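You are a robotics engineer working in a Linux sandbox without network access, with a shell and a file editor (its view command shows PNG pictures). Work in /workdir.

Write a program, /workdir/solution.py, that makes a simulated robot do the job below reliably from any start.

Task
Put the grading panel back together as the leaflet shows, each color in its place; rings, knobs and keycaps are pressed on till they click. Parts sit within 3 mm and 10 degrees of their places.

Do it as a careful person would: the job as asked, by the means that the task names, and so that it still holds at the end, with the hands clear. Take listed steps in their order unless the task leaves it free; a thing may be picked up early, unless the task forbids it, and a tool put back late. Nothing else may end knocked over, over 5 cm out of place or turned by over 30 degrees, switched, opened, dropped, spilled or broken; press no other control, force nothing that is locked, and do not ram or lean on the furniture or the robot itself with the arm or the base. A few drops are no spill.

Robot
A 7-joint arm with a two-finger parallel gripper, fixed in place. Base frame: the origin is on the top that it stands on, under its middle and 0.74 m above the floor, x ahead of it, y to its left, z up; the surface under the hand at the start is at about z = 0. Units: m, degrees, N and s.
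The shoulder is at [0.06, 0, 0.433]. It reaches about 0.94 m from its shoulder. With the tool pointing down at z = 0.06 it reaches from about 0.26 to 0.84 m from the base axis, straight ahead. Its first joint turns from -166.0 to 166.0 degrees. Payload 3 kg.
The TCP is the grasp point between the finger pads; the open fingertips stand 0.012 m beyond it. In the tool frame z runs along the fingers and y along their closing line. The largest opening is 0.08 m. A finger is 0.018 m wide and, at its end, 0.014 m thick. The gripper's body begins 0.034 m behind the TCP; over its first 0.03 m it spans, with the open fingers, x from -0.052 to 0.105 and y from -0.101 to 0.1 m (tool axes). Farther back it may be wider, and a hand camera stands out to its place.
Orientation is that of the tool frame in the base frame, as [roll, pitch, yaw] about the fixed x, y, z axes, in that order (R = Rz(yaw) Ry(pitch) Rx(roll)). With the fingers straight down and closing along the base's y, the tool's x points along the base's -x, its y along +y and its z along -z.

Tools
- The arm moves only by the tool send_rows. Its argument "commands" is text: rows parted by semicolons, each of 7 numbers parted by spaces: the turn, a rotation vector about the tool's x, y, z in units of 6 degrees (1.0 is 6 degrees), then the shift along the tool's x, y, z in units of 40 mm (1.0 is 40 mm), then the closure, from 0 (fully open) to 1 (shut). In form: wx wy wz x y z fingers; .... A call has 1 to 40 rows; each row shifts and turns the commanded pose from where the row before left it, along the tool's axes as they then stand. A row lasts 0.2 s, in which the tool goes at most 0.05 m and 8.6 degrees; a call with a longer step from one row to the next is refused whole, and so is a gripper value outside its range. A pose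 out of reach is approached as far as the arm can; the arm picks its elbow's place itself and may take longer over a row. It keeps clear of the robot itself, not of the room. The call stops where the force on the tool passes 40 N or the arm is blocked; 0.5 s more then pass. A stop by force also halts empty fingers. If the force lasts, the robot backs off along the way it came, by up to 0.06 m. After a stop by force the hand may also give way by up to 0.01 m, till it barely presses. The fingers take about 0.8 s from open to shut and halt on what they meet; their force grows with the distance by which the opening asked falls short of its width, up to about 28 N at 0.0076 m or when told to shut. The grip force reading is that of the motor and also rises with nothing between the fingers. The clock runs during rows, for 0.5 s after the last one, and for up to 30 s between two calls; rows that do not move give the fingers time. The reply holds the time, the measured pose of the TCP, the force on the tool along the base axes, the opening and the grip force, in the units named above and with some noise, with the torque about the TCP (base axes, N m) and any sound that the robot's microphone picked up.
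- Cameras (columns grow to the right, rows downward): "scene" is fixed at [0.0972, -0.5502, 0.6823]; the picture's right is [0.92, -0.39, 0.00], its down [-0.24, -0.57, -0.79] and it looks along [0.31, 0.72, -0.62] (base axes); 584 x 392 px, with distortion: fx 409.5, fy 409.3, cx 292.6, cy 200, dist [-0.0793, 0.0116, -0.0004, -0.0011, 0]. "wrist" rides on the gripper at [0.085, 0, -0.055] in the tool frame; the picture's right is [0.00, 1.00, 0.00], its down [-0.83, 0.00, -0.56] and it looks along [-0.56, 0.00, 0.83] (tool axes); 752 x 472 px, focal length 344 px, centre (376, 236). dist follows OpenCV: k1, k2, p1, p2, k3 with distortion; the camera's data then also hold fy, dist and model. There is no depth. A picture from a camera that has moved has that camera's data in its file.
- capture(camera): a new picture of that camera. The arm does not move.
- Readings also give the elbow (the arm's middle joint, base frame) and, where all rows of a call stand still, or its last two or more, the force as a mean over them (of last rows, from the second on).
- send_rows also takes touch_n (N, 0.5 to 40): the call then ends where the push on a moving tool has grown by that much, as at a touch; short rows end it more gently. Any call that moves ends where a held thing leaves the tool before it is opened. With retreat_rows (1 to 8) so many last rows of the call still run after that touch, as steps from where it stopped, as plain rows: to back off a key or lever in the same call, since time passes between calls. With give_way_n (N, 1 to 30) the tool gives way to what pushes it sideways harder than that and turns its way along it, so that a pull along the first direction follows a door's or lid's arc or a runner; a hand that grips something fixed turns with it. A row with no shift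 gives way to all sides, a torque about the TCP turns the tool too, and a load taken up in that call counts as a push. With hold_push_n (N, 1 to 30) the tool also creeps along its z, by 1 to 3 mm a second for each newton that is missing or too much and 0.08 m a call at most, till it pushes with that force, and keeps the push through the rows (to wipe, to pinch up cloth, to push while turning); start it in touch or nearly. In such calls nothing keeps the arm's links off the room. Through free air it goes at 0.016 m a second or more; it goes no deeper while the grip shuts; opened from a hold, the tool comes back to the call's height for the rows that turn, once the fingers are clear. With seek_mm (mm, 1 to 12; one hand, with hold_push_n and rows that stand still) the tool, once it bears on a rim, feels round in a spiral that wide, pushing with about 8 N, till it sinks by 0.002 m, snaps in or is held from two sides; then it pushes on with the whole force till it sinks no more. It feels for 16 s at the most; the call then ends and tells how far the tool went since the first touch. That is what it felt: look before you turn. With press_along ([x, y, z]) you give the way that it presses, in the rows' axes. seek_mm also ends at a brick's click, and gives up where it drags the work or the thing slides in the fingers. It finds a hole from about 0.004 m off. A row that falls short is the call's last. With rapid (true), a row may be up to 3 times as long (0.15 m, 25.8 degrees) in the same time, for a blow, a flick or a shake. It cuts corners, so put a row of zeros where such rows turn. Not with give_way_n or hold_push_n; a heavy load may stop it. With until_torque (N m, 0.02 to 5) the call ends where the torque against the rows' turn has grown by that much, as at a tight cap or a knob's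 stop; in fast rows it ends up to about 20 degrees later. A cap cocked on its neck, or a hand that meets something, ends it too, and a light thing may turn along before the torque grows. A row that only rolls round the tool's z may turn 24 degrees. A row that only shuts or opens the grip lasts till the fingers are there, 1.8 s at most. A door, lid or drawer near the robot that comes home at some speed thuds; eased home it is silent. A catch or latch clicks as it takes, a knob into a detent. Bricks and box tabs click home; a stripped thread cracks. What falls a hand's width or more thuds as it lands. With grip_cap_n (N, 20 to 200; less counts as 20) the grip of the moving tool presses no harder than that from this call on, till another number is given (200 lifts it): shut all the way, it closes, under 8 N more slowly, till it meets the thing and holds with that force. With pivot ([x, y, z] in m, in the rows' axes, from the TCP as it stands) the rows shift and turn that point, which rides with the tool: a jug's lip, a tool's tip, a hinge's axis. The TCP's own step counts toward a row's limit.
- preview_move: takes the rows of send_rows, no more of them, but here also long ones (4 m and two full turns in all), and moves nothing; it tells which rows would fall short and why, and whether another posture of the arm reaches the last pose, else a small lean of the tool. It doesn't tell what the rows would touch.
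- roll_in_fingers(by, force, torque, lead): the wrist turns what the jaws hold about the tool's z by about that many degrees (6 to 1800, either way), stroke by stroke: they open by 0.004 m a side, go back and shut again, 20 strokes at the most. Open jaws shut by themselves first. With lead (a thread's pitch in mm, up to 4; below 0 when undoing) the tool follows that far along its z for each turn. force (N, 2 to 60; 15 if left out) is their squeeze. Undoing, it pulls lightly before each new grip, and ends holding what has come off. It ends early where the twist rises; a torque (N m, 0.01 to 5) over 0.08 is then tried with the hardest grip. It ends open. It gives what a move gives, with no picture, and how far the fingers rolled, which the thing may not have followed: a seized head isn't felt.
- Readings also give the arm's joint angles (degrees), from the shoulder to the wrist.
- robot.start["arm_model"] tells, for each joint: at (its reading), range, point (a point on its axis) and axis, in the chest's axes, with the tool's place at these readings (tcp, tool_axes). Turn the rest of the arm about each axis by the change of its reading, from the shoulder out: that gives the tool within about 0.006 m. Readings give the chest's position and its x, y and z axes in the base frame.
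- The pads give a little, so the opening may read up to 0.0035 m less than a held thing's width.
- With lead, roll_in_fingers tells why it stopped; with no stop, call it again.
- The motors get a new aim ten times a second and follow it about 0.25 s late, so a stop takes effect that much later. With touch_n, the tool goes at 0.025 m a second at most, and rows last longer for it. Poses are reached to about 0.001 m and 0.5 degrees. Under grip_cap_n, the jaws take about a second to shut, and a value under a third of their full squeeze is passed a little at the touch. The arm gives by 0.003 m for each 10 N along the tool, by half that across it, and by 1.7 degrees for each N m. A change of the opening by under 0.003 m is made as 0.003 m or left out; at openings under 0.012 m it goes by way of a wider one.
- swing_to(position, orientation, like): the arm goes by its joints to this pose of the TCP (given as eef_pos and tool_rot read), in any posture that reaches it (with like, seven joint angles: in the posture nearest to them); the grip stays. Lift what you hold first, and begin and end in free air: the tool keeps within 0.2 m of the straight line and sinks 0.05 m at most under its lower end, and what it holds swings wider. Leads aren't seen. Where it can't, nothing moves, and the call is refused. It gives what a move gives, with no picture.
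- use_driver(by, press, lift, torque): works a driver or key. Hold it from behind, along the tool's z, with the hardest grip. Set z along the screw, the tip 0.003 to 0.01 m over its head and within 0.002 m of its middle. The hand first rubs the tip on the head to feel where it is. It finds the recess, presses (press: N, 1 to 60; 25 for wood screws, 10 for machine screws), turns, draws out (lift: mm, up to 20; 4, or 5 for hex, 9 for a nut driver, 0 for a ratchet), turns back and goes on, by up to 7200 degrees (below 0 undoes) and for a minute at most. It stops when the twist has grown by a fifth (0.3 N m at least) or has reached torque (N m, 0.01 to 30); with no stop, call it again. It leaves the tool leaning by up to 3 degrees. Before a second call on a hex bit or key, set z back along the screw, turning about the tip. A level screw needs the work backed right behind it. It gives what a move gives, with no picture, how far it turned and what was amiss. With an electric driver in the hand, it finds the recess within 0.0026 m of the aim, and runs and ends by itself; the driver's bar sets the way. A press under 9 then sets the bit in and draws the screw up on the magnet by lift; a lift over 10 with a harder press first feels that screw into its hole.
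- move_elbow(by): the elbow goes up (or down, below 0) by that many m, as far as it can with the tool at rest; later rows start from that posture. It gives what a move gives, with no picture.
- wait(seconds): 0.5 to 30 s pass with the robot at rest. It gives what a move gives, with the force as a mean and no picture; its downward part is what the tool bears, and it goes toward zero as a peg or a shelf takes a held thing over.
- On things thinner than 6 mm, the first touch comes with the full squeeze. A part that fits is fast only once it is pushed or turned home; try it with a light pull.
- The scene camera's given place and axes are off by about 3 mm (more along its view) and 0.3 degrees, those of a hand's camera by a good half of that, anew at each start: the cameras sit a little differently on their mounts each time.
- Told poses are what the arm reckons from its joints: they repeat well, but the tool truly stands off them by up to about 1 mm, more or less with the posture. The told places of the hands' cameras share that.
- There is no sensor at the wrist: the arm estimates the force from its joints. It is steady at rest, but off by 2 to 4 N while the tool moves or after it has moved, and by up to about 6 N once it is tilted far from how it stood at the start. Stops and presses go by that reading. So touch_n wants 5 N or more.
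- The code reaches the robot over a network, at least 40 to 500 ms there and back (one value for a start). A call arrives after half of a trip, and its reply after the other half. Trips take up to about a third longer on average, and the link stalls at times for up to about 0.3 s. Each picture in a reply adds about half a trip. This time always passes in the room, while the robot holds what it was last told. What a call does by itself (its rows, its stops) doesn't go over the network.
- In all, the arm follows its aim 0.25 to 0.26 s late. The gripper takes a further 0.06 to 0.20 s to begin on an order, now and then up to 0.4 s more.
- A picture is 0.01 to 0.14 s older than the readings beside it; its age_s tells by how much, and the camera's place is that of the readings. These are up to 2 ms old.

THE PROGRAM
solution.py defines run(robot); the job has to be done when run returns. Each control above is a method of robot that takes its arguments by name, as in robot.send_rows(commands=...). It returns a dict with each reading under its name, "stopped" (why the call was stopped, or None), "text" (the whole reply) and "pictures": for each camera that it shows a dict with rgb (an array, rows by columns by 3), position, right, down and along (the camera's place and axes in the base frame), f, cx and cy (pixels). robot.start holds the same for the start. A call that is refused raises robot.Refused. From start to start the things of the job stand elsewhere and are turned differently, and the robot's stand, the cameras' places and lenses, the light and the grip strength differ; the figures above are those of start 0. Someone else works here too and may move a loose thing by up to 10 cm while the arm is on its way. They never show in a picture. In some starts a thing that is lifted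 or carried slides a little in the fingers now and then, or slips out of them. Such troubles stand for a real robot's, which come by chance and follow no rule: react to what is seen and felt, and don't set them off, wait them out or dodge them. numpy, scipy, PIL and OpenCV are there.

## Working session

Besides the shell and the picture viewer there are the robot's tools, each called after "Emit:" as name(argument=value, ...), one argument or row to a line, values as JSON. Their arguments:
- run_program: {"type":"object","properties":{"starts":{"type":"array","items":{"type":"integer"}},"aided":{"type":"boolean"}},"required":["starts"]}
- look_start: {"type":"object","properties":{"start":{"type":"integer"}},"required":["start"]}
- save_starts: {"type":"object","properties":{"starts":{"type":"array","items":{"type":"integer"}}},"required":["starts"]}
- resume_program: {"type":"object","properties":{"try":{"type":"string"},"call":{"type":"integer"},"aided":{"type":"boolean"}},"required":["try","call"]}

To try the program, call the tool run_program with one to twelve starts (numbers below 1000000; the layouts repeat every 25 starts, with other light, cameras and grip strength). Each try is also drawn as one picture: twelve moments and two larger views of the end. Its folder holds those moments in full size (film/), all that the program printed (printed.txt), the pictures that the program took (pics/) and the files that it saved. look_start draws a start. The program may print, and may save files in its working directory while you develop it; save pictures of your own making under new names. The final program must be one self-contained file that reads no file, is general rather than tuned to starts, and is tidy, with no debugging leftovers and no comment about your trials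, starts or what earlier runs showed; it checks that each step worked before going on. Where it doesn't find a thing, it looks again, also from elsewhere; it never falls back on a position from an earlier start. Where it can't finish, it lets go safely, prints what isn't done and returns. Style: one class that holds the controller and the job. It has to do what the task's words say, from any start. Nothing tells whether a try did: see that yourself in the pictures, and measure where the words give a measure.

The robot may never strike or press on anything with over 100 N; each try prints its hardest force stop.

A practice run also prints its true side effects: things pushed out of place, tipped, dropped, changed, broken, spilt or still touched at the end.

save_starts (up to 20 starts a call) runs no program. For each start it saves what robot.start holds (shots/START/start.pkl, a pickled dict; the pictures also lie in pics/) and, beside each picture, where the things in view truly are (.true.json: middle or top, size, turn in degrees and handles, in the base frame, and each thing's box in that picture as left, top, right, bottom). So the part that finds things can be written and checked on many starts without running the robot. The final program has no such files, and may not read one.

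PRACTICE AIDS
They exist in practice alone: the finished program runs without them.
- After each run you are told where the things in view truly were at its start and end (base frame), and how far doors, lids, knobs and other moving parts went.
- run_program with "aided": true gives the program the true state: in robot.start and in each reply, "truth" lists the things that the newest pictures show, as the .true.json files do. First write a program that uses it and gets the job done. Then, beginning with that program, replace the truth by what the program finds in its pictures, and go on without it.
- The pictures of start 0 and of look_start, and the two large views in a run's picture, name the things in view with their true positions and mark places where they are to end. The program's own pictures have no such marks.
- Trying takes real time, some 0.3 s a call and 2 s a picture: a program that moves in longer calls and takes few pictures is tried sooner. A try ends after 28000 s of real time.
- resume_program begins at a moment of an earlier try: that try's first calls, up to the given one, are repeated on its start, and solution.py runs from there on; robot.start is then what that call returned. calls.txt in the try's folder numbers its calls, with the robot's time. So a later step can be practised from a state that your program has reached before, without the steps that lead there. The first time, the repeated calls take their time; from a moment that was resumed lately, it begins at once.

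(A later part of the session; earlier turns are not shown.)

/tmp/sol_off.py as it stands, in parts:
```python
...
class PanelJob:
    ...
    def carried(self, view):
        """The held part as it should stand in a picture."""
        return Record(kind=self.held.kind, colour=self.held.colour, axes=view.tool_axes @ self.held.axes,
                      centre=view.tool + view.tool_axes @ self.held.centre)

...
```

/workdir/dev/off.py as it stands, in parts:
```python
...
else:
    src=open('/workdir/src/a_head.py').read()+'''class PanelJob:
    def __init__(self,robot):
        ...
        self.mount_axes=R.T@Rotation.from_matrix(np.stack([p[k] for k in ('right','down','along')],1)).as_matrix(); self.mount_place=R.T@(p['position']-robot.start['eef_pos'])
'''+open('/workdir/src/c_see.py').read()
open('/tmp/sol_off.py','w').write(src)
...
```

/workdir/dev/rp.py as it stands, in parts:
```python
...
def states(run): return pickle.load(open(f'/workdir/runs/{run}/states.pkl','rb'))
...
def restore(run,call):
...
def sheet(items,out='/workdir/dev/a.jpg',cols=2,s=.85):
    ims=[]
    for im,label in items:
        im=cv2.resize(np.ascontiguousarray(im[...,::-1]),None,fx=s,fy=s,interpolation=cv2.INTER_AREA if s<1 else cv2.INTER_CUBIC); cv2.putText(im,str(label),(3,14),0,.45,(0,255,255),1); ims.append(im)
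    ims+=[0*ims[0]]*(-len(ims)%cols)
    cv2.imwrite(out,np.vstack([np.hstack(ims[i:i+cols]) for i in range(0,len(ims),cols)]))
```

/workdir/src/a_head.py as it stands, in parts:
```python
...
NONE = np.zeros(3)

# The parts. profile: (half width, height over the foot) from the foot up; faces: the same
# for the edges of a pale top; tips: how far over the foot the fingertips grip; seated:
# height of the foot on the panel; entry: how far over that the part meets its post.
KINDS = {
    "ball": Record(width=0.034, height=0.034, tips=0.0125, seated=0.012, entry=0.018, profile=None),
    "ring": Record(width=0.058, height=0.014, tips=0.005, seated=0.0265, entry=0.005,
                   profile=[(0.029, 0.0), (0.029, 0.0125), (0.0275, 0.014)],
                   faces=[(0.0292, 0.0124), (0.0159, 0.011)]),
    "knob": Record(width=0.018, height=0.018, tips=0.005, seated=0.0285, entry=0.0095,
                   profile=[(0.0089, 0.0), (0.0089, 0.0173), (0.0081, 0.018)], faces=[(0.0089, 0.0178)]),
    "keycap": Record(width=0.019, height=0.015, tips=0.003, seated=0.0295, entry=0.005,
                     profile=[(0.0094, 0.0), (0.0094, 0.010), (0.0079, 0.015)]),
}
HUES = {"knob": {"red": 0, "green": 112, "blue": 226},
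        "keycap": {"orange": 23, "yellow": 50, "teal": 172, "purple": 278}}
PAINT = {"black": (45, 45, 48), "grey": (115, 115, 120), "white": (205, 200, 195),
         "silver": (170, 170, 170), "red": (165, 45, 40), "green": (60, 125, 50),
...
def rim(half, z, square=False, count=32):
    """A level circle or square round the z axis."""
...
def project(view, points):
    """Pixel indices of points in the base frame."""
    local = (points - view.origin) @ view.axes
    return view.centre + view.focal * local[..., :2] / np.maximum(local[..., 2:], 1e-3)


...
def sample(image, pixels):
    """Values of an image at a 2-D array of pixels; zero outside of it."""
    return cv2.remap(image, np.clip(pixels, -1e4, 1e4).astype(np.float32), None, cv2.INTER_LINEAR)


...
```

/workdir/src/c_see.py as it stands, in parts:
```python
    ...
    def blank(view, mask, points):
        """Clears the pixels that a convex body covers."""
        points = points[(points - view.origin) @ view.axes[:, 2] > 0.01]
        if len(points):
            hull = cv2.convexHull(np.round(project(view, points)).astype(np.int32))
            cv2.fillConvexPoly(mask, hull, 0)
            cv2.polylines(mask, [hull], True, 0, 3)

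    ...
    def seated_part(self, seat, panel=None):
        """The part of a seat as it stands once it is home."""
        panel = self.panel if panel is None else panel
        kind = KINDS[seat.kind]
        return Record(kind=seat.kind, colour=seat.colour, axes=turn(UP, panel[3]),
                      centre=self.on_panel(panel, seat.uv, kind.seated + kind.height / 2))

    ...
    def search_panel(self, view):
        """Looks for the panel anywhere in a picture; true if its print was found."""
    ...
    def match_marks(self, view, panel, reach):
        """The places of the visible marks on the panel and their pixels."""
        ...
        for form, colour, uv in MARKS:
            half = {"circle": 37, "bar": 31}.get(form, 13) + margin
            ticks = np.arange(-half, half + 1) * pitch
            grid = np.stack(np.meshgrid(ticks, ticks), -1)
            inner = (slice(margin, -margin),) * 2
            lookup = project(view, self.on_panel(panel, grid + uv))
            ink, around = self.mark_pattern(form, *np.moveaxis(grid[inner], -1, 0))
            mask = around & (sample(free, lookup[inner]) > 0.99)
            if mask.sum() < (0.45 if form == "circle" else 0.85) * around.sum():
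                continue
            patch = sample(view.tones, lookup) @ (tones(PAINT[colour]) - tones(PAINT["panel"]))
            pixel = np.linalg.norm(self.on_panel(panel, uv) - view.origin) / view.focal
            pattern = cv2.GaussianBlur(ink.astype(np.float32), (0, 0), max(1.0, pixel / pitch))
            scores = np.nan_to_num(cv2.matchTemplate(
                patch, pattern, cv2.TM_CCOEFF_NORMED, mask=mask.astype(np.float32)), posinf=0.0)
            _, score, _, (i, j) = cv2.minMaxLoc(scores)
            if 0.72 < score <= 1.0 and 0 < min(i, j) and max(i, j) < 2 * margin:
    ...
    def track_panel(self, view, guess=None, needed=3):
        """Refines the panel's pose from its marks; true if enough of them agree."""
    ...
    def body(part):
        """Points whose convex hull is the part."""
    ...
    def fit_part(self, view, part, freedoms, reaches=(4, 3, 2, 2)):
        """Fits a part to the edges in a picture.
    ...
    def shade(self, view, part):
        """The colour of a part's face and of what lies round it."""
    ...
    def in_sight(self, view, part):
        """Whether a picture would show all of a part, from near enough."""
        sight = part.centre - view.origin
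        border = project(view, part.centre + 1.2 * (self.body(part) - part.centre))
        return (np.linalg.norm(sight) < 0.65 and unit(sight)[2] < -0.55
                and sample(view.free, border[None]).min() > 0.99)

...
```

View /workdir/start0/pics/000_scene.png

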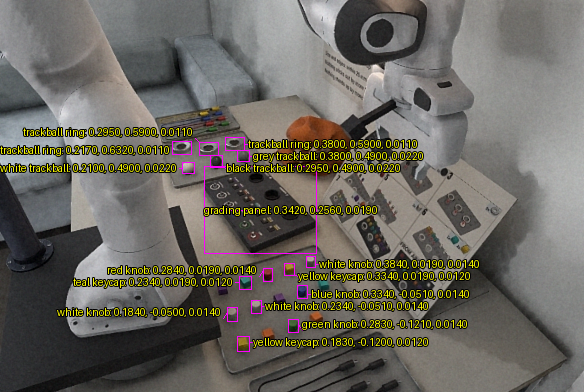

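```bash
cd /workdir; cat dev/lay.py; cat dev/t15.py; cat dev/t12.py; ls runs/012_start26 runs/013_start28; nproc; free -g; tail -40 runs/013_start28/log.txt | cut -c1-260
```

```text
import json,numpy as np
def layout(i):
    t=json.load(open(f'/workdir/shots/{i}/pics/000_scene.true.json'))['things']
    return t
def R2(a): c,s=np.cos(np.radians(a)),np.sin(np.radians(a)); return np.array([[c,-s],[s,c]])
def room(i):
    t=layout(i); k=[x for x in t if x['name']=='red knob'][0]
    return np.array(k['centre'][:2]),k['yaw']-90
tray=np.array([(x,y) for x in (-.1,-.05,0,.05,.1) for y in (0,-.07,-.14)])[:-1]
targets=np.array([(x,-.048) for x in (-.094,0,.094)]+[(-.1175+.047*k,.068) for k in range(6)]+[(-.1175+.0336*k,.02) for k in range(8)])
if __name__=='__main__':
  for i in range(25):
    t=layout(i); o,a=room(i); p=t[0]
    T=targets@R2(p['yaw']).T+p['centre'][:2]
    P=tray@R2(a).T+o
    rs=lambda X:np.hypot(X[:,0]-.06,X[:,1])
    rings=np.array([x['centre'][:2] for x in t if 'trackball' in x['name']])
    pr=(np.array(p['centre'][:2])-o)@R2(a)
    print(i,'room',np.round(o,3),a,'panel in room',np.round(pr,3),round((p['yaw']-a+180)%360-180),'tgt r',np.round(np.sort(rs(T))[[0,1,2,-1]],3),'near',np.round(T[rs(T).argmin()],3),'tray',np.round(np.sort(rs(P))[:6],3),'ring',np.round(np.sort(rs(rings))[-2:],3))
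import sys; sys.path.insert(0,'/workdir/dev')
from off import *
YAW={}
for i in [int(a) for a in sys.argv[1:]] or range(25):
    J=job(i); t=layout(i); p=[x for x in t if x['name']=='grading panel'][0]; o,a=room(i)
    J.panel=np.r_[p['centre'][:2],0,p['yaw']]; J.panel[:3]+=0.0017*heading(p['yaw']+90)
    ky=dict(zip(range(14),[-9,0,-9,9,0,9,0,0,0,0,0,0,0,-9]))
    for n,(k,c,q) in enumerate(truth(i)):
        J.parts.append(Record(kind=k,colour=c,centre=np.r_[q,.004+KINDS[k].height/2],axes=turn(UP,a+ky.get(n,0)),sightings=[Record(trust=1)]*2))
    out=[]
    for step in J.steps:
        for seat in sorted(step,key=lambda s:polar(J.seated_part(s).centre)[0]*(s.kind!='ball')):
            if not J.sure_parts(seat): seat.done=True; out.append('?'); continue
            part=min(J.sure_parts(seat),key=lambda part:abs(polar(part.centre)[0]-.45))
            P=J.grips(part); Q=J.grips(J.seated_part(seat),RELEASE_GAP)
            f=lambda L,t,g:'NONE' if not L else 'l%d t%d r%.0f'%(L[0].lean,L[0].twist,J.clearance(t,L[0],g)*1e3)
            if not P or P[0].cost>4.5: out.append('pick %s%s(%.3f,%.3f) %s'%(part.colour[:2],part.kind[:2],*part.centre[:2],f(P,part,PICK_GAP)))
            sp=J.seated_part(seat)
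            if not Q or Q[0].cost>2.5: out.append('SEAT %s%s(%.3f,%.3f) %s'%(sp.colour[:2],sp.kind[:2],*sp.centre[:2],f(Q,sp,RELEASE_GAP)))
            J.forget(part); seat.done=True
    print(i,' | '.join(out),flush=True)
from off import *
rec=[]
for d in sorted(glob.glob('/workdir/runs/009_start*')):
    if not os.path.exists(d+'/cal.json'): continue
    i=int(d.split('start')[1]); c=json.load(open(d+'/cal.json'))
    J=job(i); J.panel=np.array(c['panel']); J.mount_error=np.array(c['err'])
    for f in sorted(glob.glob(d+'/pics/*_wrist.png'))[1:]:
        v=J.make_view(loadpic(f)); parts=[p for p in J.detect(v) if J.in_sight(v,p)]; good,bad,miss=judge(J,v,i,parts,tol=.009)
        for p,t in good: rec.append((i,f,p,t))
        for p in bad: rec.append((i,f,p,None))
        for t in miss:
            if J.in_sight(v,Record(kind=t[0],centre=np.r_[t[2],.004+KINDS[t[0]].height/2],axes=np.eye(3))): rec.append((i,f,None,t))
pickle.dump(rec,open('/tmp/rec.pkl','wb'))
G={};B={};M={}
for r in rec:
    if r[2] is None: M.setdefault(r[3][:2],[]).append((r[0],r[1][-13:-10]))
    elif r[3] is None: B.setdefault((r[2].kind,r[2].colour),[]).append(r[2].trust)
    else: G.setdefault(r[3][:2],[]).append((r[2].trust,r[2].lightness,getattr(r[2],'shadow',0)))
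for k,v in sorted(G.items()):
    v=np.array(v,float); b=np.array(B.get(k,[0]))
    print(k,len(v),'t',np.round(np.percentile(v[:,0],[0,10,50]),2),'L',np.round(np.percentile(v[:,1],[0,50,100]),2),'sh',np.round(np.percentile(v[:,2],[0,10,50]),2),'bad',len(b),np.round(np.sort(b)[-6:],2),'miss',M.get(k,[]))
runs/012_start26:
calls.txt
film
film.png
log.txt
pics
printed.txt
solution.py
states.pkl

runs/013_start28:
calls.txt
film
film.png
log.txt
pics
printed.txt
solution.py
2
               total        used        free      shared  buff/cache   available
Mem:               3           0           3           0           0           3
Swap:              0           0           0
touch t 197.5 [-0.5 -0.2  2.4] [0.3, -1.9, 0.9] stopped in row 4: the force on the tool changed by as much as was asked; the commanded pose now lies on the row's line, as far along as the tool got {}
seek t 202.3 [ 2.5 -1.2 12.4] [0.0, -1.1, -0.6] stopped in row 5: it sank and bears again, or is held from two sides; the commanded pose is now the measured one {'the tool went since the first touch': [-0.0029, -0.0005, -0.0099], 'heard': 'snap'}
rest t 203.3 [ 2.5 -1.2 12.4] [-0.4, -0.7, 0.5]  {}
up t 204.5 [ 1.5 -0.8  1.3] [6.9, 1.4, -13.8]  {}
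[('grading panel', [0.42, -0.052, 0.025], 46.0, 3), ('red knob', [0.292, -0.088, 0.049], 93.0, 2)]
== offset (0.002, 0)
  goto t 205.7 [ 1.9 -0.4  0.3] [5.7, 1.1, -12.8]  {}
  goto t 206.7 [ 2.   0.2 -0.5] [6.2, 1.4, -12.2]  {}
touch t 208.5 [ 3.3 -0.4  8.2] [-1.7, -1.6, -11.7] stopped in row 6: the force on the tool changed by as much as was asked; the commanded pose now lies on the row's line, as far along as the tool got {}
seek t 214.1 [ 4.  -0.9 12.7] [-2.5, -0.1, 0.5] stopped in row 5: it sank and bears again, or is held from two sides; the commanded pose is now the measured one {'the tool went since the first touch': [0.0, -0.0004, -0.0001]}
rest t 215.1 [ 4.  -0.9 12.8] [-1.4, -0.8, 0.7]  {}
up t 216.3 [ 2.3 -0.2  1.1] [5.4, 0.5, -13.0]  {}
[('grading panel', [0.419, -0.051, 0.025], 46.0, 3), ('red knob', [0.291, -0.087, 0.049], 97.0, 2)]
== offset (-0.002, 0)
  goto t 217.5 [ 1.2 -1.5 -0.1] [-3.3, -1.5, -10.9]  {}
  goto t 218.5 [ 0.4 -1.5 -0.4] [-9.4, -2.4, -9.5]  {}
  goto t 219.5 [-1.9  0.9 -0.1] [-8.4, -3.4, -9.6]  {}
touch t 221.6 [-2.6  0.9 10.8] [-0.9, -2.3, -10.4] stopped in row 8: the force on the tool changed by as much as was asked; the commanded pose now lies on the row's line, as far along as the tool got {}
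seek t 227.8 [-2.7  0.5 12.8] [-2.1, -1.3, -0.2] stopped in row 5: it sank and bears again, or is held from two sides; the commanded pose is now the measured one {'the tool went since the first touch': [-0.0001, -0.0003, 0.0]}
rest t 228.8 [-2.7  0.5 12.8] [-0.8, -1.6, 0.1]  {}
up t 230.0 [-3.3  1.2  0.9] [5.0, -0.2, -12.3]  {}
[('grading panel', [0.425, -0.05, 0.025], 46.0, 3), ('red knob', [0.297, -0.087, 0.049], 98.0, 3)]
== offset (0, 0.002)
  goto t 231.2 [-0.4  1.9 -0.1] [5.8, 0.7, -12.7]  {}
  goto t 232.2 [-0.4  1.9 -0.1] [5.7, 0.7, -12.6]  {}
  goto t 233.2 [0.3 2.5 0. ] [5.4, 0.7, -12.2]  {}
touch t 235.9 [ 1.8  1.2 12.6] [0.4, -0.2, -2.6] stopped in row 9: the force on the tool changed by as much as was asked; the commanded pose now lies on the row's line, as far along as the tool got {}
seek t 240.1 [ 1.9  1.3 12.6] [-1.0, -0.7, 2.1] stopped in row 5: it sank and bears again, or is held from two sides; the commanded pose is now the measured one {'the tool went since the first touch': [0.0, 0.0002, 0.0]}
rest t 241.1 [ 1.9  1.3 12.6] [-0.5, -1.0, 2.6]  {}
up t 242.3 [ 2.   2.3 -2.2] [5.0, -1.0, -13.6]  {}
[('grading panel', [0.42, -0.05, 0.027], 46.0, 3), ('red knob', [0.292, -0.085, 0.053], 98.0, 3)]
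== offset (-0.003, -0.002)
  goto t 243.5 [-1.5 -3.3 -1. ] [-2.5, -2.1, -10.8]  {}
  goto t 244.5 [-1.6 -3.2 -0.5] [-6.1, -2.9, -9.8]  {}
  goto t 245.5 [-3.3 -1.3  0.4] [-7.1, -3.3, -9.3]  {}
touch t 248.3 [-3.3 -1.7 11.8] [-0.1, -1.3, -12.4] stopped in row 9: the force on the tool changed by as much as was asked; the commanded pose now lies on the row's line, as far along as the tool got {}
seek t 254.3 [-4.5 -4.7 12.3] [0.1, -1.1, -11.3] stopped in row 5: it sank and bears again, or is held from two sides; the commanded pose is now the measured one {'the tool went since the first touch': [0.0007, -0.0032, 0.0002]}
rest t 255.3 [-4.8 -4.9 12.2] [-1.3, -1.9, -11.3]  {}
up t 256.6 [-6.5 -3.1 -3.1] [5.7, 1.6, -13.2]  {}
[('grading panel', [0.426, -0.053, 0.027], 48.0, 4), ('red knob', [0.299, -0.092, 0.053], 99.0, 3)]
```

```bash
cd /workdir; grep -n "FILL" runs/012_start26/log.txt | head -30; sed -n '/FILL knob red/,/FILL knob green/p' runs/012_start26/log.txt | cut -c1-230 | head -60; cat runs/012_start26/printed.txt | head -30; cat dev/lg.sh dev/press.py dev/t17.py
```

```text
52:=== FILL ball black (-0.092, -0.047) [239.1, 254.0, 29.2]
77:=== FILL ball grey (0.0, -0.047) [240.0, 162.1, 29.3]
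101:=== FILL ball white (0.092, -0.047) [240.9, 70.3, 29.1]
135:=== FILL ring silver (0.092, -0.047) [240.4, 70.1, 33.3]
162:=== FILL ring silver (0.0, -0.047) [239.4, 162.2, 33.5]
188:=== FILL ring silver (-0.092, -0.047) [238.7, 254.0, 33.6]
212:=== FILL knob blue (-0.02295, 0.06705) [353.9, 186.1, 37.9]
239:=== FILL knob green (-0.06885000000000001, 0.06705) [353.5, 231.5, 37.8]
282:=== FILL knob red (-0.11475, 0.06705) [353.3, 277.3, 37.8]
311:=== FILL knob white (0.11475, 0.06705) [355.6, 47.7, 37.8]
336:=== FILL knob white (0.06885000000000001, 0.06705) [354.2, 93.2, 37.8]
371:=== FILL knob white (0.02295, 0.06705) [354.0, 139.3, 37.7]
598:=== FILL keycap teal (-0.01648, 0.0201) [307.1, 178.2, 37.3]
623:=== FILL keycap teal (-0.049440000000000005, 0.0201) [307.0, 211.4, 37.1]
653:=== FILL keycap yellow (-0.0824, 0.0201) [306.9, 244.1, 37.2]
680:=== FILL keycap yellow (-0.11536000000000002, 0.0201) [307.2, 277.0, 37.1]
704:=== FILL keycap purple (0.11536000000000002, 0.0201) [308.4, 46.3, 37.2]
728:=== FILL keycap purple (0.0824, 0.0201) [307.7, 78.6, 37.1]
774:=== FILL keycap orange (0.049440000000000005, 0.0201) [307.5, 111.5, 37.2]
798:=== FILL keycap orange (0.01648, 0.0201) [307.6, 144.5, 37.1]
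=== FILL knob red (-0.11475, 0.06705) [353.3, 277.3, 37.8]
184 preview 9 ok
185 preview 10 ok
-- pick knob red [288.3, -80.2, 13.0] pose [288.3, -80.2, 21.0] yaw 165 twist 184 lean 0
186 send_rows 16 {} t 264.0 [287.1, -79.6, 80.4] [-179.9, 0.0, 164.8] F [1.1, -0.9, -1.0] op 0.0321 0.2 J [-7, 28, -15, 173, -18, -22, 11]  
187 capture
   note 19 sure 12 missing []
188 send_rows 3 {'touch_n': 10} t 267.5 [285.8, -79.3, 20.6] [-179.9, 0.0, 164.8] F [-1.1, -0.7, 1.7] op 0.0321 0.3 J [-8, 46, -12, 165, -16, -32, 12]  
189 capture
190 send_rows 2 {'touch_n': 10} t 268.5 [285.9, -80.6, 22.3] [-179.9, 0.0, 164.8] F [-1.9, 1.1, -0.5] op 0.0321 0.0 J [-8, 45, -12, 166, -16, -32, 12]  
191 send_rows 1 {} t 269.7 [285.9, -80.6, 22.3] [-179.9, 0.0, 165.3] F [-2.1, 2.3, 0.3] op 0.0171 26.0 J [-8, 45, -12, 166, -16, -32, 11]  
192 send_rows 4 {} t 271.0 [285.3, -80.6, 82.3] [-179.9, 0.0, 165.3] F [-1.0, 2.3, -1.0] op 0.0171 26.2 J [-6, 28, -17, 173, -21, -22, 13]  
   held [0.39, 0.0, 7.96] hover [287.0, -80.4, 13.0] q 0.91 close [285.6, -80.2, 14.3] q 0.80
193 preview 10 ok
-- put pose [353.3, 277.3, 45.8] yaw 225 twist 182 lean 0
194 send_rows 16 {} t 275.2 [353.0, 276.8, 101.9] [180.0, 0.3, -135.0] F [-0.3, 0.7, -2.0] op 0.0171 25.9 J [33, 25, 4, 150, -23, 4, 16]  
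195 capture
   panel True [287.47, 161.83, 0.3, 270.55]
   inhand d [1.04, -0.21, 0.88] rot [0.0, -0.3, 0.0] q 0.80 at [353.2, 275.3, 93.8] [('red knob', [0.353, 0.276, 0.092], 171.0, 0)]
196 send_rows 2 {} t 276.3 [353.1, 276.7, 60.2] [-180.0, 0.4, -135.0] F [-2.0, 1.9, 0.9] op 0.0171 26.3 J [38, 33, 0, 147, -25, -1, 18]  
197 send_rows 2 {} t 277.2 [354.4, 277.6, 59.0] [-179.8, -0.1, -135.0] F [-1.7, -0.6, -0.7] op 0.0171 26.0 J [38, 33, 0, 146, -25, 0, 18]  
198 send_rows 2 {} t 278.2 [353.6, 278.0, 59.3] [179.7, -0.3, -135.0] F [0.2, -0.9, 0.1] op 0.0171 25.8 J [37, 33, 0, 146, -25, 0, 17]  
199 send_rows 2 {} t 279.1 [353.5, 278.2, 59.3] [-179.8, -0.1, -135.0] F [0.6, 0.0, 1.2] op 0.0171 26.4 J [38, 33, 0, 146, -25, 0, 18]  
200 send_rows 7 {'touch_n': 6} t 280.3 [353.3, 278.0, 55.9] [-180.0, 0.1, -135.0] F [-1.4, 0.5, 1.6] op 0.0171 26.3 J [39, 34, 0, 146, -25, -1, 18] stopped in row 3: the force on the tool changed by as much as was asked; the comma
201 send_rows 10 {'hold_push_n': 20, 'press_along': [0.0, 0.0, 1.0]} t 282.9 [353.9, 279.0, 55.4] [179.9, 0.4, -134.9] F [-3.0, 1.3, 17.1] op 0.0171 25.6 J [39, 34, 0, 146, -25, -1, 18]  
202 send_rows 10 {'hold_push_n': 27, 'press_along': [0.01, -0.0, 1.0]} t 285.4 [353.5, 279.2, 44.1] [179.9, 0.5, -134.8] F [-8.1, 1.4, 23.1] op 0.0171 26.0 J [40, 36, -1, 145, -25, -2, 18]  {'heard': 'snap'}
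203 send_rows 1 {} t 286.8 [353.4, 279.2, 44.0] [179.9, 0.6, -134.8] F [-2.0, 1.8, 1.1] op 0.024 0.0 J [40, 36, -1, 145, -24, -3, 18]  
204 send_rows 3 {} t 288.0 [353.4, 277.1, 90.4] [-179.9, 0.1, -134.9] F [-0.3, 0.2, 0.3] op 0.024 0.0 J [35, 27, 2, 149, -24, 3, 17]  
   done True
=== FILL knob white (0.11475, 0.06705) [355.6, 47.7, 37.8]
205 preview 10 ok
206 preview 9 ok
-- pick knob white [387.3, -77.5, 13.0] pose [387.3, -77.5, 21.0] yaw 165 twist 178 lean 0
207 send_rows 14 {} t 292.1 [386.6, -77.9, 81.5] [180.0, -0.1, 164.8] F [-1.7, 1.8, 2.6] op 0.0321 0.1 J [-12, 26, -5, 160, -21, -6, 18]  
208 capture
   note 18 sure 11 missing []
209 send_rows 3 {'touch_n': 10} t 295.6 [386.1, -77.7, 21.4] [180.0, -0.1, 164.8] F [-0.1, 0.9, 1.3] op 0.0321 0.0 J [-9, 40, -7, 154, -18, -15, 18]  
210 capture
211 send_rows 1 {} t 296.9 [386.1, -77.7, 21.5] [180.0, -0.1, 164.8] F [-0.3, 1.4, 1.4] op 0.0168 26.0 J [-9, 40, -7, 154, -18, -15, 18]  
212 send_rows 4 {} t 298.2 [386.1, -78.4, 82.1] [180.0, 0.1, 164.9] F [-0.5, -0.3, -0.1] op 0.0168 25.7 J [-12, 26, -5, 160, -20, -7, 17]  
   held [-0.31, -0.0, 7.68] hover [386.8, -78.2, 13.0] q 0.84 close [386.3, -78.1, 13.8] q 0.69
213 preview 10 ok
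-- put pose [355.6, 47.7, 45.8] yaw 195 twist 186 lean 0
214 send_rows 7 {} t 300.6 [355.6, 48.2, 101.4] [179.9, 0.0, -164.9] F [-1.2, -0.2, -0.4] op 0.0168 26.3 J [12, 20, -9, 167, -22, -8, 11]  
215 capture
   panel True [286.57, 161.42, 0.28, 270.5]
   inhand d [-1.25, 0.04, 0.73] rot [-0.0, 3.3, 0.0] q 0.69 at [355.9, 47.6, 93.5] [('white knob', [0.355, 0.048, 0.093], 121.0, 0)]
216 send_rows 2 {} t 301.7 [353.7, 47.0, 59.2] [179.9, 0.0, -165.0] F [-1.0, 0.2, 0.4] op 0.0168 26.2 J [15, 32, -10, 163, -20, -16, 11]  
217 send_rows 2 {} t 302.7 [354.6, 47.3, 59.0] [179.9, 0.0, -165.0] F [0.1, 0.9, -0.9] op 0.0168 26.3 J [15, 32, -10, 163, -20, -16, 11]  
218 send_rows 7 {'touch_n': 6} t 304.0 [354.4, 47.3, 53.6] [179.9, -0.1, -164.9] F [-2.3, 0.4, 1.1] op 0.0168 26.1 J [15, 33, -10, 162, -20, -17, 11] stopped in row 4: the force on the tool changed by as much as was asked; the com
219 send_rows 10 {'hold_push_n': 20, 'press_along': [-0.0, -0.0, 1.0]} t 306.6 [354.3, 48.2, 45.4] [179.9, 0.0, -164.9] F [-5.8, 1.3, 19.1] op 0.0168 25.4 J [15, 35, -10, 161, -19, -18, 11]  {'heard': 'snap'}
220 send_rows 1 {} t 308.4 [354.2, 48.2, 45.4] [179.9, 0.1, -165.0] F [0.0, 0.2, -0.8] op 0.024 0.0 J [15, 36, -10, 161, -19, -18, 11]  
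221 send_rows 3 {} t 309.5 [354.4, 47.7, 93.6] [-179.7, -0.1, -165.0] F [-1.0, 1.5, 0.8] op 0.024 0.1 J [14, 23, -10, 166, -21, -10, 11]  
   done True
=== FILL knob white (0.06885000000000001, 0.06705) [354.2, 93.2, 37.8]
222 preview 10 ok
223 preview 11 ok
-- pick knob white [238.5, -151.8, 13.0] pose [238.5, -151.8, 21.0] yaw 195 twist 235 lean 0
224 send_rows 13 {} t 313.9 [238.4, -152.3, 80.8] [-180.0, 0.3, -165.0] F [0.4, 1.4, -0.6] op 0.0318 0.0 J [-18, 31, -28, 172, -35, -26, -25]  
225 capture
green knob: the part is no longer where it was seen
white knob: the hand met something on its way to the part
white knob: the part was not found
white knob: the part was not found
white knob: the part was not found
white knob: the part was not found
white knob: the part was not found
Not done: a white knob is not on its seat.
calls 552 pics 145 real 858 s
#!/bin/bash
# lg.sh run pattern before after
grep -n -v -E "^[0-9]+ (preview .* ok|capture)" $1/log.txt | grep -m${5:-1} -B$3 -A$4 -E "$2" | cut -c1-${W:-215}
import sys,re,glob
for f in sys.argv[2:]:
    L=open(f+'/log.txt').read().splitlines(); cur=None; out=[]
    for i,l in enumerate(L):
        if l.startswith('=== FILL'): kind=l.split()[2]; col=l.split()[3]
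        if l.startswith('-- put'): seq=[]; lean=l.split('lean')[1]; tw=l.split('twist')[1].split()[0]; on=True; ih=''
        if l.startswith('   inhand'): ih=l[10:].split(' at ')[0]
        m=re.match(r"(\d+) send_rows (\d+) (\{.*?\}) t \S+ \[(\S+), (\S+), (\S+)\] \[.*?\] F \[(\S+), (\S+), (\S+)\]",l)
        if m and 'seq' in dir(): seq.append((m.group(1),m.group(3),[float(m.group(k)) for k in (4,5,6)],[float(m.group(k)) for k in (7,8,9)],'snap' in l))
        if l.startswith('   done') and kind in sys.argv[1]:
            k=[n for n,s in enumerate(seq) if "touch_n': 6" in s[1] or "touch_n': 7" in s[1]][-1]; z0=seq[k-1][2][2]
            print(f[-7:],seq[k][0],col[:3],kind[:3],'l'+lean.strip(),'t'+tw,' '.join('%.1f/%.0f(%.0f)%s'%(s[2][2]-z0,s[3][2],(s[3][0]**2+s[3][1]**2)**.5,'*'*s[4]) for s in seq[k:-1]),l.split()[-1],ih)
import re
from rp import *
import off
# hover + close fits against truth, along the camera's horizontal direction
cases=[]
for r in (26,28,30,32,35,37,42,43):
    run=f'012_start{r}'; L=open(f'/workdir/runs/{run}/log.txt').read().splitlines()
    for i,l in enumerate(L):
        if l.startswith('   held'):
            caps=[int(x.split()[0]) for x in L[max(0,i-14):i] if x.endswith('capture')][-2:]
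            pk=[x for x in L[:i] if x.startswith('-- pick')][-1].split()
            c=np.array(eval(re.search(r'hover (\[.*?\])',l).group(1)))/1e3
            J,v1,s1=restore(run,caps[0]); J2,v2,s2=restore(run,caps[1])
            T=[t for t in s1['truth'] if np.linalg.norm(np.array(t['centre'])-c)<.008]
            if T: cases.append((r,pk[2],pk[3],c,J,v1,v2,T[0],[p for p in J2.parts if np.linalg.norm(p.centre-c)<.002][0]))
def ev(tag,perp,fl=.004):
    R={}
    for r,kind,col,c,J,v1,v2,t,p in cases:
        p=Record(**vars(p)); p.centre=on_level(v1,project(v1,p.centre),fl+KINDS[kind].height/2)
        a=J.fit_loose(v1,p,(3,2,2))
        b=J.fit_part(v2,a,[(0.001*unit(a.centre-v1.origin),NONE,4),((0.001,0,0),NONE,perp),((0,0.001,0),NONE,perp)],(8,5,3,2,2))
        out=-unit(v1.tool_axes[:,0]*(1,1,0)); e=lambda f:np.array(t['centre'])-f.centre
        R.setdefault(r,[]).append((kind+('W' if kind=='knob' and col=='white' else ''),e(a)@out*1e3,e(b)@out*1e3,e(b)[2]*1e3,a.quality,b.quality))
    K={}
    for r,rows in R.items():
        m=np.mean([x[1:4] for x in rows if x[0] in('keycap','ring','ball')],0)
        for x in rows: K.setdefault(x[0],[]).append(np.r_[np.array(x[1:4])-m*(1,1,0),x[4:]])
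    print(tag)
    for k,x in K.items(): x=np.array(x); print('  %-7s n%2d hover %.2f±%.2f close %.2f±%.2f z %.2f±%.2f q %.2f %.2f'%(k,len(x),x[:,0].mean(),x[:,0].std(),x[:,1].mean(),x[:,1].std(),x[:,2].mean(),x[:,2].std(),x[:,3].mean(),x[:,4].mean()))
off.SWELL=.01; ev('old',.5)
off.SWELL=.5; ev('swell .5',.3)
k=KINDS['knob']; k.height=.019; k.profile=[(0.009,0),(0.009,.0182),(0.0082,.019)]; k.faces=[(0.0089,.0187)]
ev('knob19',.3)
off.SWELL=.25; ev('knob19 sw.25',.3)
k.profile=[(0.009,0),(0.009,.019)]; ev('knob19 sharp',.3)
```

```bash
cd /workdir; python3 dev/lay.py | cut -c1-250; cat shots/0/pics/000_scene.true.json | head -c 1800
```

```text
0 room [0.284 0.019] 0.0 panel in room [0.058 0.237] 98 tgt r [0.265 0.286 0.31  0.476] near [0.291 0.13 ] tray [0.125 0.134 0.173 0.175 0.181 0.212] ring [0.651 0.671]
1 room [ 0.285 -0.08 ] 1.0 panel in room [0.003 0.243] -91 tgt r [0.189 0.24  0.248 0.405] near [0.236 0.069] tray [0.149 0.193 0.197 0.232 0.239 0.256] ring [0.543 0.585]
2 room [0.283 0.123] 1.0 panel in room [-0.052  0.238] -161 tgt r [0.268 0.299 0.308 0.498] near [0.14  0.256] tray [0.127 0.134 0.173 0.176 0.182 0.212] ring [0.719 0.753]
3 room [ 0.24  -0.182] -43.0 panel in room [0.043 0.218] 90 tgt r [0.248 0.268 0.293 0.459] near [ 0.29  -0.092] tray [0.156 0.175 0.206 0.216 0.221 0.255] ring [0.616 0.643]
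4 room [ 0.234 -0.286] -87.0 panel in room [0.028 0.208] 14 tgt r [0.384 0.412 0.435 0.624] near [ 0.37  -0.227] tray [0.196 0.214 0.245 0.251 0.26  0.292] ring [0.787 0.823]
5 room [0.295 0.175] 0.0 panel in room [-0.052  0.222] -92 tgt r [0.332 0.342 0.371 0.572] near [0.192 0.305] tray [0.139 0.171 0.188 0.213 0.221 0.238] ring [0.775 0.799]
6 room [0.285 0.168] 1.0 panel in room [-0.037  0.204] 175 tgt r [0.317 0.327 0.342 0.499] near [0.122 0.311] tray [0.13  0.159 0.18  0.201 0.208 0.229] ring [0.747 0.756]
7 room [ 0.373 -0.045] -42.0 panel in room [0.023 0.178] 0 tgt r [0.361 0.41  0.418 0.583] near [0.407 0.099] tray [0.167 0.194 0.216 0.238 0.24  0.265] ring [0.778 0.814]
8 room [0.284 0.135] 3.0 panel in room [-0.044  0.254] 168 tgt r [0.34  0.341 0.349 0.497] near [0.1   0.337] tray [0.132 0.141 0.18  0.182 0.188 0.219] ring [0.734 0.768]
9 room [0.287 0.116] -1.0 panel in room [-0.071  0.227] 154 tgt r [0.311 0.313 0.316 0.44 ] near [0.21  0.273] tray [0.127 0.135 0.173 0.176 0.182 0.212] ring [0.729 0.761]
10 room [ 0.175 -0.295] -90.0 panel in room [-0.019  0.226] -91 tgt r [0.336 0.369 0.391 0.573] near [ 0.308 -0.226] tray [0.197 0.2   0.226 0.246 0.249 0.271] ring [0.741 0.776]
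11 room [0.286 0.115] 0.0 panel in room [-0.021  0.239] 178 tgt r [0.302 0.317 0.338 0.499] near [0.145 0.29 ] tray [0.128 0.134 0.171 0.178 0.182 0.21 ] ring [0.717 0.732]
12 room [ 0.242 -0.183] -49.0 panel in room [-0.055  0.199] -162 tgt r [0.161 0.188 0.203 0.402] near [ 0.22  -0.009] tray [0.158 0.166 0.2   0.208 0.214 0.241] ring [0.593 0.636]
13 room [ 0.175 -0.295] -90.0 panel in room [0.026 0.203] 166 tgt r [0.339 0.358 0.382 0.544] near [ 0.34  -0.191] tray [0.197 0.2   0.226 0.246 0.249 0.271] ring [0.702 0.739]
14 room [0.292 0.194] -2.0 panel in room [-0.005  0.212] 161 tgt r [0.395 0.397 0.398 0.537] near [0.204 0.368] tray [0.14  0.182 0.186 0.219 0.233 0.238] ring [0.776 0.806]
15 room [0.295 0.125] 0.0 panel in room [-0.033  0.223] 160 tgt r [0.328 0.331 0.331 0.474] near [0.172 0.308] tray [0.136 0.146 0.184 0.186 0.193 0.223] ring [0.693 0.722]
16 room [ 0.395 -0.034] -47.0 panel in room [-0.092  0.186] 12 tgt r [0.35  0.399 0.405 0.563] near [0.363 0.175] tray [0.174 0.216 0.219 0.254 0.266 0.27 ] ring [0.778 0.805]
17 room [0.278 0.186] 1.0 panel in room [-0.02   0.224] 23 tgt r [0.352 0.388 0.409 0.588] near [0.188 0.328] tray [0.128 0.165 0.176 0.205 0.219 0.225] ring [0.776 0.804]
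18 room [ 0.227 -0.185] -46.0 panel in room [-0.036  0.224] -82 tgt r [0.213 0.267 0.269 0.432] near [ 0.267 -0.048] tray [0.149 0.168 0.199 0.21  0.214 0.248] ring [0.603 0.643]
19 room [0.293 0.122] -3.0 panel in room [-0.063  0.19 ] 10 tgt r [0.272 0.326 0.326 0.491] near [0.153 0.256] tray [0.126 0.142 0.176 0.184 0.188 0.221] ring [0.721 0.728]
20 room [0.288 0.124] 0.0 panel in room [-0.07   0.197] -165 tgt r [0.233 0.26  0.276 0.457] near [0.122 0.225] tray [0.129 0.139 0.178 0.179 0.186 0.217] ring [0.683 0.717]
21 room [0.295 0.225] 0.0 panel in room [0.016 0.181] -10 tgt r [0.404 0.433 0.467 0.59 ] near [0.21  0.375] tray [0.16  0.204 0.206 0.241 0.25  0.262] ring [0.786 0.798]
22 room [0.29  0.179] -4.0 panel in room [-0.026  0.221] -84 tgt r [0.352 0.374 0.399 0.593] near [0.234 0.305] tray [0.129 0.171 0.176 0.208 0.224 0.227] ring [0.776 0.806]
23 room [0.295 0.125] 0.0 panel in room [-0.068  0.224] 154 tgt r [0.32  0.32  0.326 0.446] near [0.218 0.278] tray [0.136 0.146 0.184 0.186 0.193 0.223] ring [0.719 0.745]
24 room [ 0.256 -0.287] -87.0 panel in room [-0.049  0.187] 3 tgt r [0.351 0.403 0.406 0.571] near [ 0.382 -0.14 ] tray [0.201 0.226 0.25  0.267 0.271 0.3  ] ring [0.764 0.802]
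{"time_s": 0.0, "things": [{"name": "grading panel", "centre": [0.342, 0.256, 0.019], "size": [0.29, 0.18, 0.038], "yaw": 98.0, "tilt": 0, "foot_top_z": [0.0, 0.038], "box": [204, 166, 316, 253]}, {"name": "black trackball", "centre": [0.295, 0.49, 0.022], "size": [0.034, 0.034, 0.034], "yaw": 90.0, "tilt": 0, "foot_top_z": [0.005, 0.039], "box": [210, 155, 222, 167]}, {"name": "grey trackball", "centre": [0.38, 0.49, 0.022], "size": [0.034, 0.034, 0.034], "yaw": 90.0, "tilt": 0, "foot_top_z": [0.005, 0.039], "box": [237, 150, 249, 161]}, {"name": "white trackball", "centre": [0.21, 0.49, 0.022], "size": [0.034, 0.034, 0.034], "yaw": 90.0, "tilt": 0, "foot_top_z": [0.005, 0.039], "box": [182, 162, 194, 173]}, {"name": "trackball ring", "centre": [0.217, 0.632, 0.011], "size": [0.058, 0.058, 0.014], "yaw": -107.0, "tilt": 0, "foot_top_z": [0.004, 0.018], "box": [172, 141, 191, 154]}, {"name": "trackball ring", "centre": [0.295, 0.59, 0.011], "size": [0.058, 0.058, 0.014], "yaw": 90.0, "tilt": 0, "foot_top_z": [0.004, 0.018], "box": [199, 142, 218, 155]}, {"name": "trackball ring", "centre": [0.38, 0.59, 0.011], "size": [0.058, 0.058, 0.014], "yaw": 90.0, "tilt": 0, "foot_top_z": [0.004, 0.018], "box": [225, 137, 244, 150]}, {"name": "red knob", "centre": [0.284, 0.019, 0.014], "size": [0.018, 0.018, 0.019], "yaw": 90.0, "tilt": 0, "foot_top_z": [0.004, 0.023], "box": [263, 268, 272, 281]}, {"name": "green knob", "centre": [0.283, -0.121, 0.014], "size": [0.018, 0.018, 0.019], "yaw": 90.0, "tilt": 0, "foot_top_z": [0.004, 0.023], "box": [288, 319, 298, 332]}, {"name": "blue knob", "centre": [0.334, -0.051, 0.014], "size": [0.018, 0.018, 0.019], "yaw": 90.0, "tilt": 0, "foot_top_z": [0.004, 0.023], "box": [297, 285, 307, 298]}, {"name": "white knob", "centre": [0.184, -0.0
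```

```bash
cd /workdir; cat runs/012_*/log.txt | grep -E "^[0-9]+ preview" | grep -v " ok$" | sed -E 's/^[0-9]+ preview [0-9]+ //; s/[0-9]+(\.[0-9]+)?/N/g' | cut -c1-250 | sort | uniq -c | sort -rn | head -12; cat runs/012_*/log.txt | grep -oE "stopped[^{]*" | sed -E 's/[0-9]+(\.[0-9]+)?/N/g' | cut -c1-140 | sort | uniq -c | sort -rn | head; cat runs/012_*/log.txt | grep -oE "'heard': '[^']*'" | sort | uniq -c; cat runs/012_*/log.txt | grep "TRUTH new" | head -30
```

```text
     37 would fall short: row N, N, N, N, N, N, N, N, N, N (row N: the arm would meet the robot's body; short by N m and N degrees; another posture of the arm reaches the last pose)
     25 would fall short: row N, N, N, N, N, N, N, N, N (row N: the arm would meet the robot's body; short by N m and N degrees; another posture of the arm reaches the last pose)
     15 would fall short: row N, N, N, N, N, N, N, N, N, N (row N: joint N, N at its end (N is at the shoulder); short by N m and N degrees; another posture of the arm reaches the last pose)
     12 would fall short: row N, N, N, N, N, N, N, N, N, N, N (row N: the arm would meet the robot's body; short by N m and N degrees; another posture of the arm reaches the last pose)
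     10 would fall short: row N, N, N, N, N, N, N, N (row N: the arm would meet the robot's body; short by N m and N degrees; another posture of the arm reaches the last pose)
      2 would fall short: row N, N, N, N, N, N, N, N, N, N (row N: joint N, N, N at its end (N is at the shoulder); short by N m and N degrees; another posture of the arm reaches the last pose)
      2 would fall short: row N, N, N, N, N, N, N, N, N (row N: joint N, N at its end (N is at the shoulder); short by N m and N degrees; another posture of the arm reaches the last pose)
      2 would fall short: row N, N, N, N (row N: joint N at its end (N is at the shoulder); short by N m and N degrees; another posture of the arm reaches the last pose)
      1 would fall short: row N, N, N, N, N, N, N, N, N, N, N (row N: joint N, N at its end (N is at the shoulder); short by N m and N degrees; another posture of the arm reaches the last pose)
      1 would fall short: row N, N, N, N, N, N, N, N, N, N, N (row N: joint N at its end (N is at the shoulder); short by N m and N degrees; another posture of the arm reaches the last pose)
      1 would fall short: row N, N, N, N, N (row N: joint N, N at its end (N is at the shoulder); short by N m and N degrees; another posture of the arm reaches the last pose)
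    126 stopped in row N': "the force on the tool changed by as much as was asked; the commanded pose now lies on the row's line, as far along as th
    125 stopped in row N: the force on the tool changed by as much as was asked; the commanded pose now lies on the ro 
     29 stopped in row N': 'the force on the tool passed its limit at N N (the readings are from after the stop); the commanded pose is now the meas
     27 stopped in row N: the force on the tool passed its limit at N N (the readings are from after the stop); the c 
     17 stopped in row N: the force on the tool passed its limit at N N (the readings are from after the stop); the commanded pose is now the measur
      2 stopped in row N: the force on the tool passed its limit at N N (the readings are from after the stop); the  
      1 stopped in row N: the force on the tool changed by as much as was asked; the commanded pose now lies on the r 
     91 'heard': 'snap'
   TRUTH new black trackball [0.238, 0.255, 0.029] 88.0 27
   TRUTH new grey trackball [0.238, 0.163, 0.029] -160.0 24
   TRUTH new green knob [0.332, -0.178, 0.014] 102.0 0
   TRUTH new green knob [0.349, -0.16, 0.014] 102.0 0
   TRUTH new black trackball [0.39, -0.15, 0.029] 0.0 18
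   TRUTH new white trackball [0.516, -0.017, 0.029] 27.0 10
   TRUTH new yellow keycap [0.346, 0.107, 0.012] -70.0 0
   TRUTH new black trackball [0.41, 0.1, 0.029] 31.0 22
   TRUTH new white trackball [0.547, -0.024, 0.029] 17.0 19
   TRUTH new black trackball [0.407, 0.097, 0.029] 30.0 24
   TRUTH new blue knob [0.427, -0.347, 0.043] 47.0 33
   TRUTH new black trackball [0.459, -0.019, 0.029] 39.0 20
   TRUTH new grey trackball [0.381, 0.029, 0.029] 54.0 13
   TRUTH new yellow keycap [0.277, 0.186, 0.012] -49.0 0
   TRUTH new black trackball [0.383, 0.099, 0.029] 45.0 25
   TRUTH new teal keycap [0.4, 0.011, 0.036] -35.0 90
```

```bash
cd /workdir; cat > dev/t18.py <<'EOF'
from rp import *
run='012_start26'
S=states(run)
calls=[s['call'] for s in S]
items=[]
for c in (189,195,calls[-1]):
    J,v,s=restore(run,c); items.append((v.rgb,c))
L=open(f'/workdir/runs/{run}/log.txt').read().splitlines()
i=[k for k,l in enumerate(L) if 'FILL ball grey' in l][0]
c=[int(l.split()[0]) for l in L[i:i+25] if l.endswith('capture')][2]
J,v,s=restore(run,c); items.append((v.rgb,c))
sheet(items)
EOF
cd dev && python3 t18.py
```

```text
(no output)
```

View /workdir/dev/a.jpg

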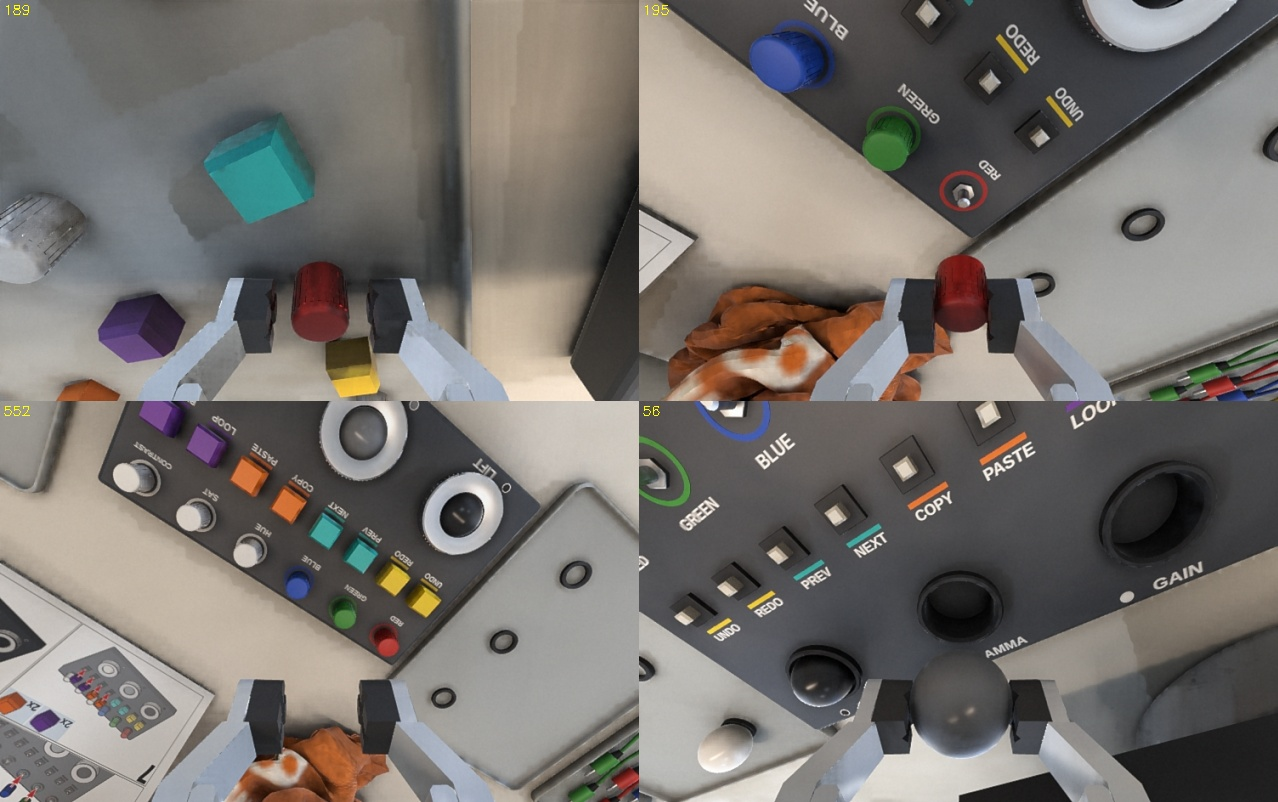

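```bash
cd /workdir; python3 - <<'EOF'
import re
p='/workdir/src/a_head.py'; s=open(p).read()
old=s[s.index("# The parts. profile"):s.index("HUES = ")]
new='''# The parts. profile: (half width, height over the foot) from the foot up; faces: the same
# for the edges of a pale top; tips: how far over the foot the fingertips grip; seated:
# height of the foot on the panel; entry: how far over that the part meets its post;
# presses: the pushes to try in turn, as (force, mm to feel round for the post).
KINDS = {
    "ball": Record(width=0.034, height=0.034, tips=0.0125, seated=0.012, entry=0.018, profile=None),
    "ring": Record(width=0.058, height=0.014, tips=0.005, seated=0.0265, entry=0.005,
                   profile=[(0.029, 0.0), (0.029, 0.0125), (0.0275, 0.014)],
                   faces=[(0.0292, 0.0124), (0.0159, 0.011)], presses=[(22, 0), (28, 0), (28, 4)]),
    "knob": Record(width=0.018, height=0.019, tips=0.005, seated=0.029, entry=0.009,
                   profile=[(0.009, 0.0), (0.009, 0.0182), (0.0082, 0.019)],
                   faces=[(0.0089, 0.0187)], presses=[(20, 4), (27, 0)]),
    "keycap": Record(width=0.019, height=0.015, tips=0.003, seated=0.0295, entry=0.005,
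                     profile=[(0.0094, 0.0), (0.0094, 0.010), (0.0079, 0.015)], presses=[(20, 4), (27, 0)]),
}
'''
s=s.replace(old,new); open(p,'w').write(s)
p='/workdir/src/c_see.py'; s=open(p).read()
s=s.replace('(0.45 if form == "circle" else 0.85)','(0.45 if form == "circle" else 0.6)')
open(p,'w').write(s)
EOF
cat > dev/t19.py <<'EOF'
from rp import *
R={}
for r in (26,28,30,32,35,37,42,43):
    run=f'012_start{r}'; S=states(run)
    for s in S:
        if s['done'][5] and s['done'][3] and s['done'][4]: break
        if s['state']['eef_pos'][2]>.25: continue
        J,v,_=restore(run,s['call'])
        if J.held: J.blank(v,v.free,J.body(J.carried(v)))
        for k,seat in enumerate(J.seats[:3]):
            if s['done'][3+k]: continue
            b=J.seated_part(seat)
            if not J.in_sight(v,b) or np.linalg.norm(b.centre-v.origin)>.22: continue
            f=J.fit_part(v,b,[((0.001,0,0),NONE,.7),((0,0.001,0),NONE,.7),((0,0,0.001),NONE,.7)],(3,2,2))
            face,ground=J.shade(v,f)
            px=project(v,b.centre+np.vstack([rim(r_,0.008) for r_ in (0.002,0.004,0.006,0.008,0.01,0.012)]))
            val=sample(v.tones,px[None])[0,:,0]
            R.setdefault((seat.colour,seat.done),[]).append((f.quality,val.max()-np.median(val),face.mean()/ground.mean()))
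for k,x in sorted(R.items()):
    x=np.array(x); print(k,len(x),*[np.round(np.percentile(x[:,i],[0,10,50,90,100]),2) for i in range(3)])
for r in (26,28,30,32,35,37,42,43):
    run=f'012_start{r}'; S=states(run)
    J,v,s=restore(run,S[-1]['call']); p=J.panel.copy()
    n=len(J.match_marks(v,J.panel,.002)[0]); t=J.track_panel(v,needed=6); q=J.panel.copy(); u=J.search_panel(v)
    print(r,sum(s['done']),n,t,np.round((q-p)*[1e3,1e3,1e3,1],2),u,np.round((J.panel-p)*[1e3,1e3,1e3,1],2))
EOF
cd dev && time python3 t19.py
```

```text
('black', False) 4 [0.5  0.51 0.55 0.57 0.57] [0.58 0.61 0.72 0.79 0.8 ] [0.18 0.18 0.21 0.26 0.27]
('black', True) 10 [0.45 0.76 0.83 0.89 0.9 ] [0.63 0.68 0.7  0.73 0.74] [0.43 0.47 0.49 0.54 0.81]
('grey', False) 7 [0.36 0.39 0.49 0.58 0.64] [0.68 0.7  0.75 0.82 0.83] [0.15 0.16 0.19 0.26 0.27]
('grey', True) 4 [0.86 0.86 0.88 0.92 0.93] [0.28 0.31 0.38 0.47 0.51] [0.96 1.02 1.29 1.68 1.79]
('white', False) 8 [0.27 0.38 0.61 0.66 0.69] [0.42 0.49 0.64 0.76 0.82] [0.2  0.2  0.24 0.31 0.33]
('white', True) 5 [0.48 0.54 0.73 0.98 0.98] [0.07 0.08 0.14 0.35 0.38] [1.25 1.54 2.55 3.03 3.12]
26 19 12 True [0.15 0.14 0.35 0.08] True [0.15 0.14 0.35 0.08]
28 12 3 False [0. 0. 0. 0.] False [0. 0. 0. 0.]
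30 12 10 True [-0.03 -1.23  0.02  0.08] True [-0.03 -1.23  0.03  0.08]
32 18 15 True [ 0.14 -0.08  0.15 -0.08] True [ 0.14 -0.08  0.15 -0.08]
35 15 12 True [-0.54  0.3  -0.02  0.01] True [-0.54  0.3  -0.01  0.02]
37 11 9 True [ 0.2   1.19 -0.43 -0.13] True [ 0.21  1.18 -0.5  -0.1 ]
42 14 12 True [-0.5   0.22  0.07 -0.09] True [-0.5   0.22  0.07 -0.09]
43 13 10 True [-0.34  0.45  0.37 -0.02] True [-0.34  0.45  0.37 -0.02]
real	0m24.732s
user	0m23.565s
sys	0m0.912s
```

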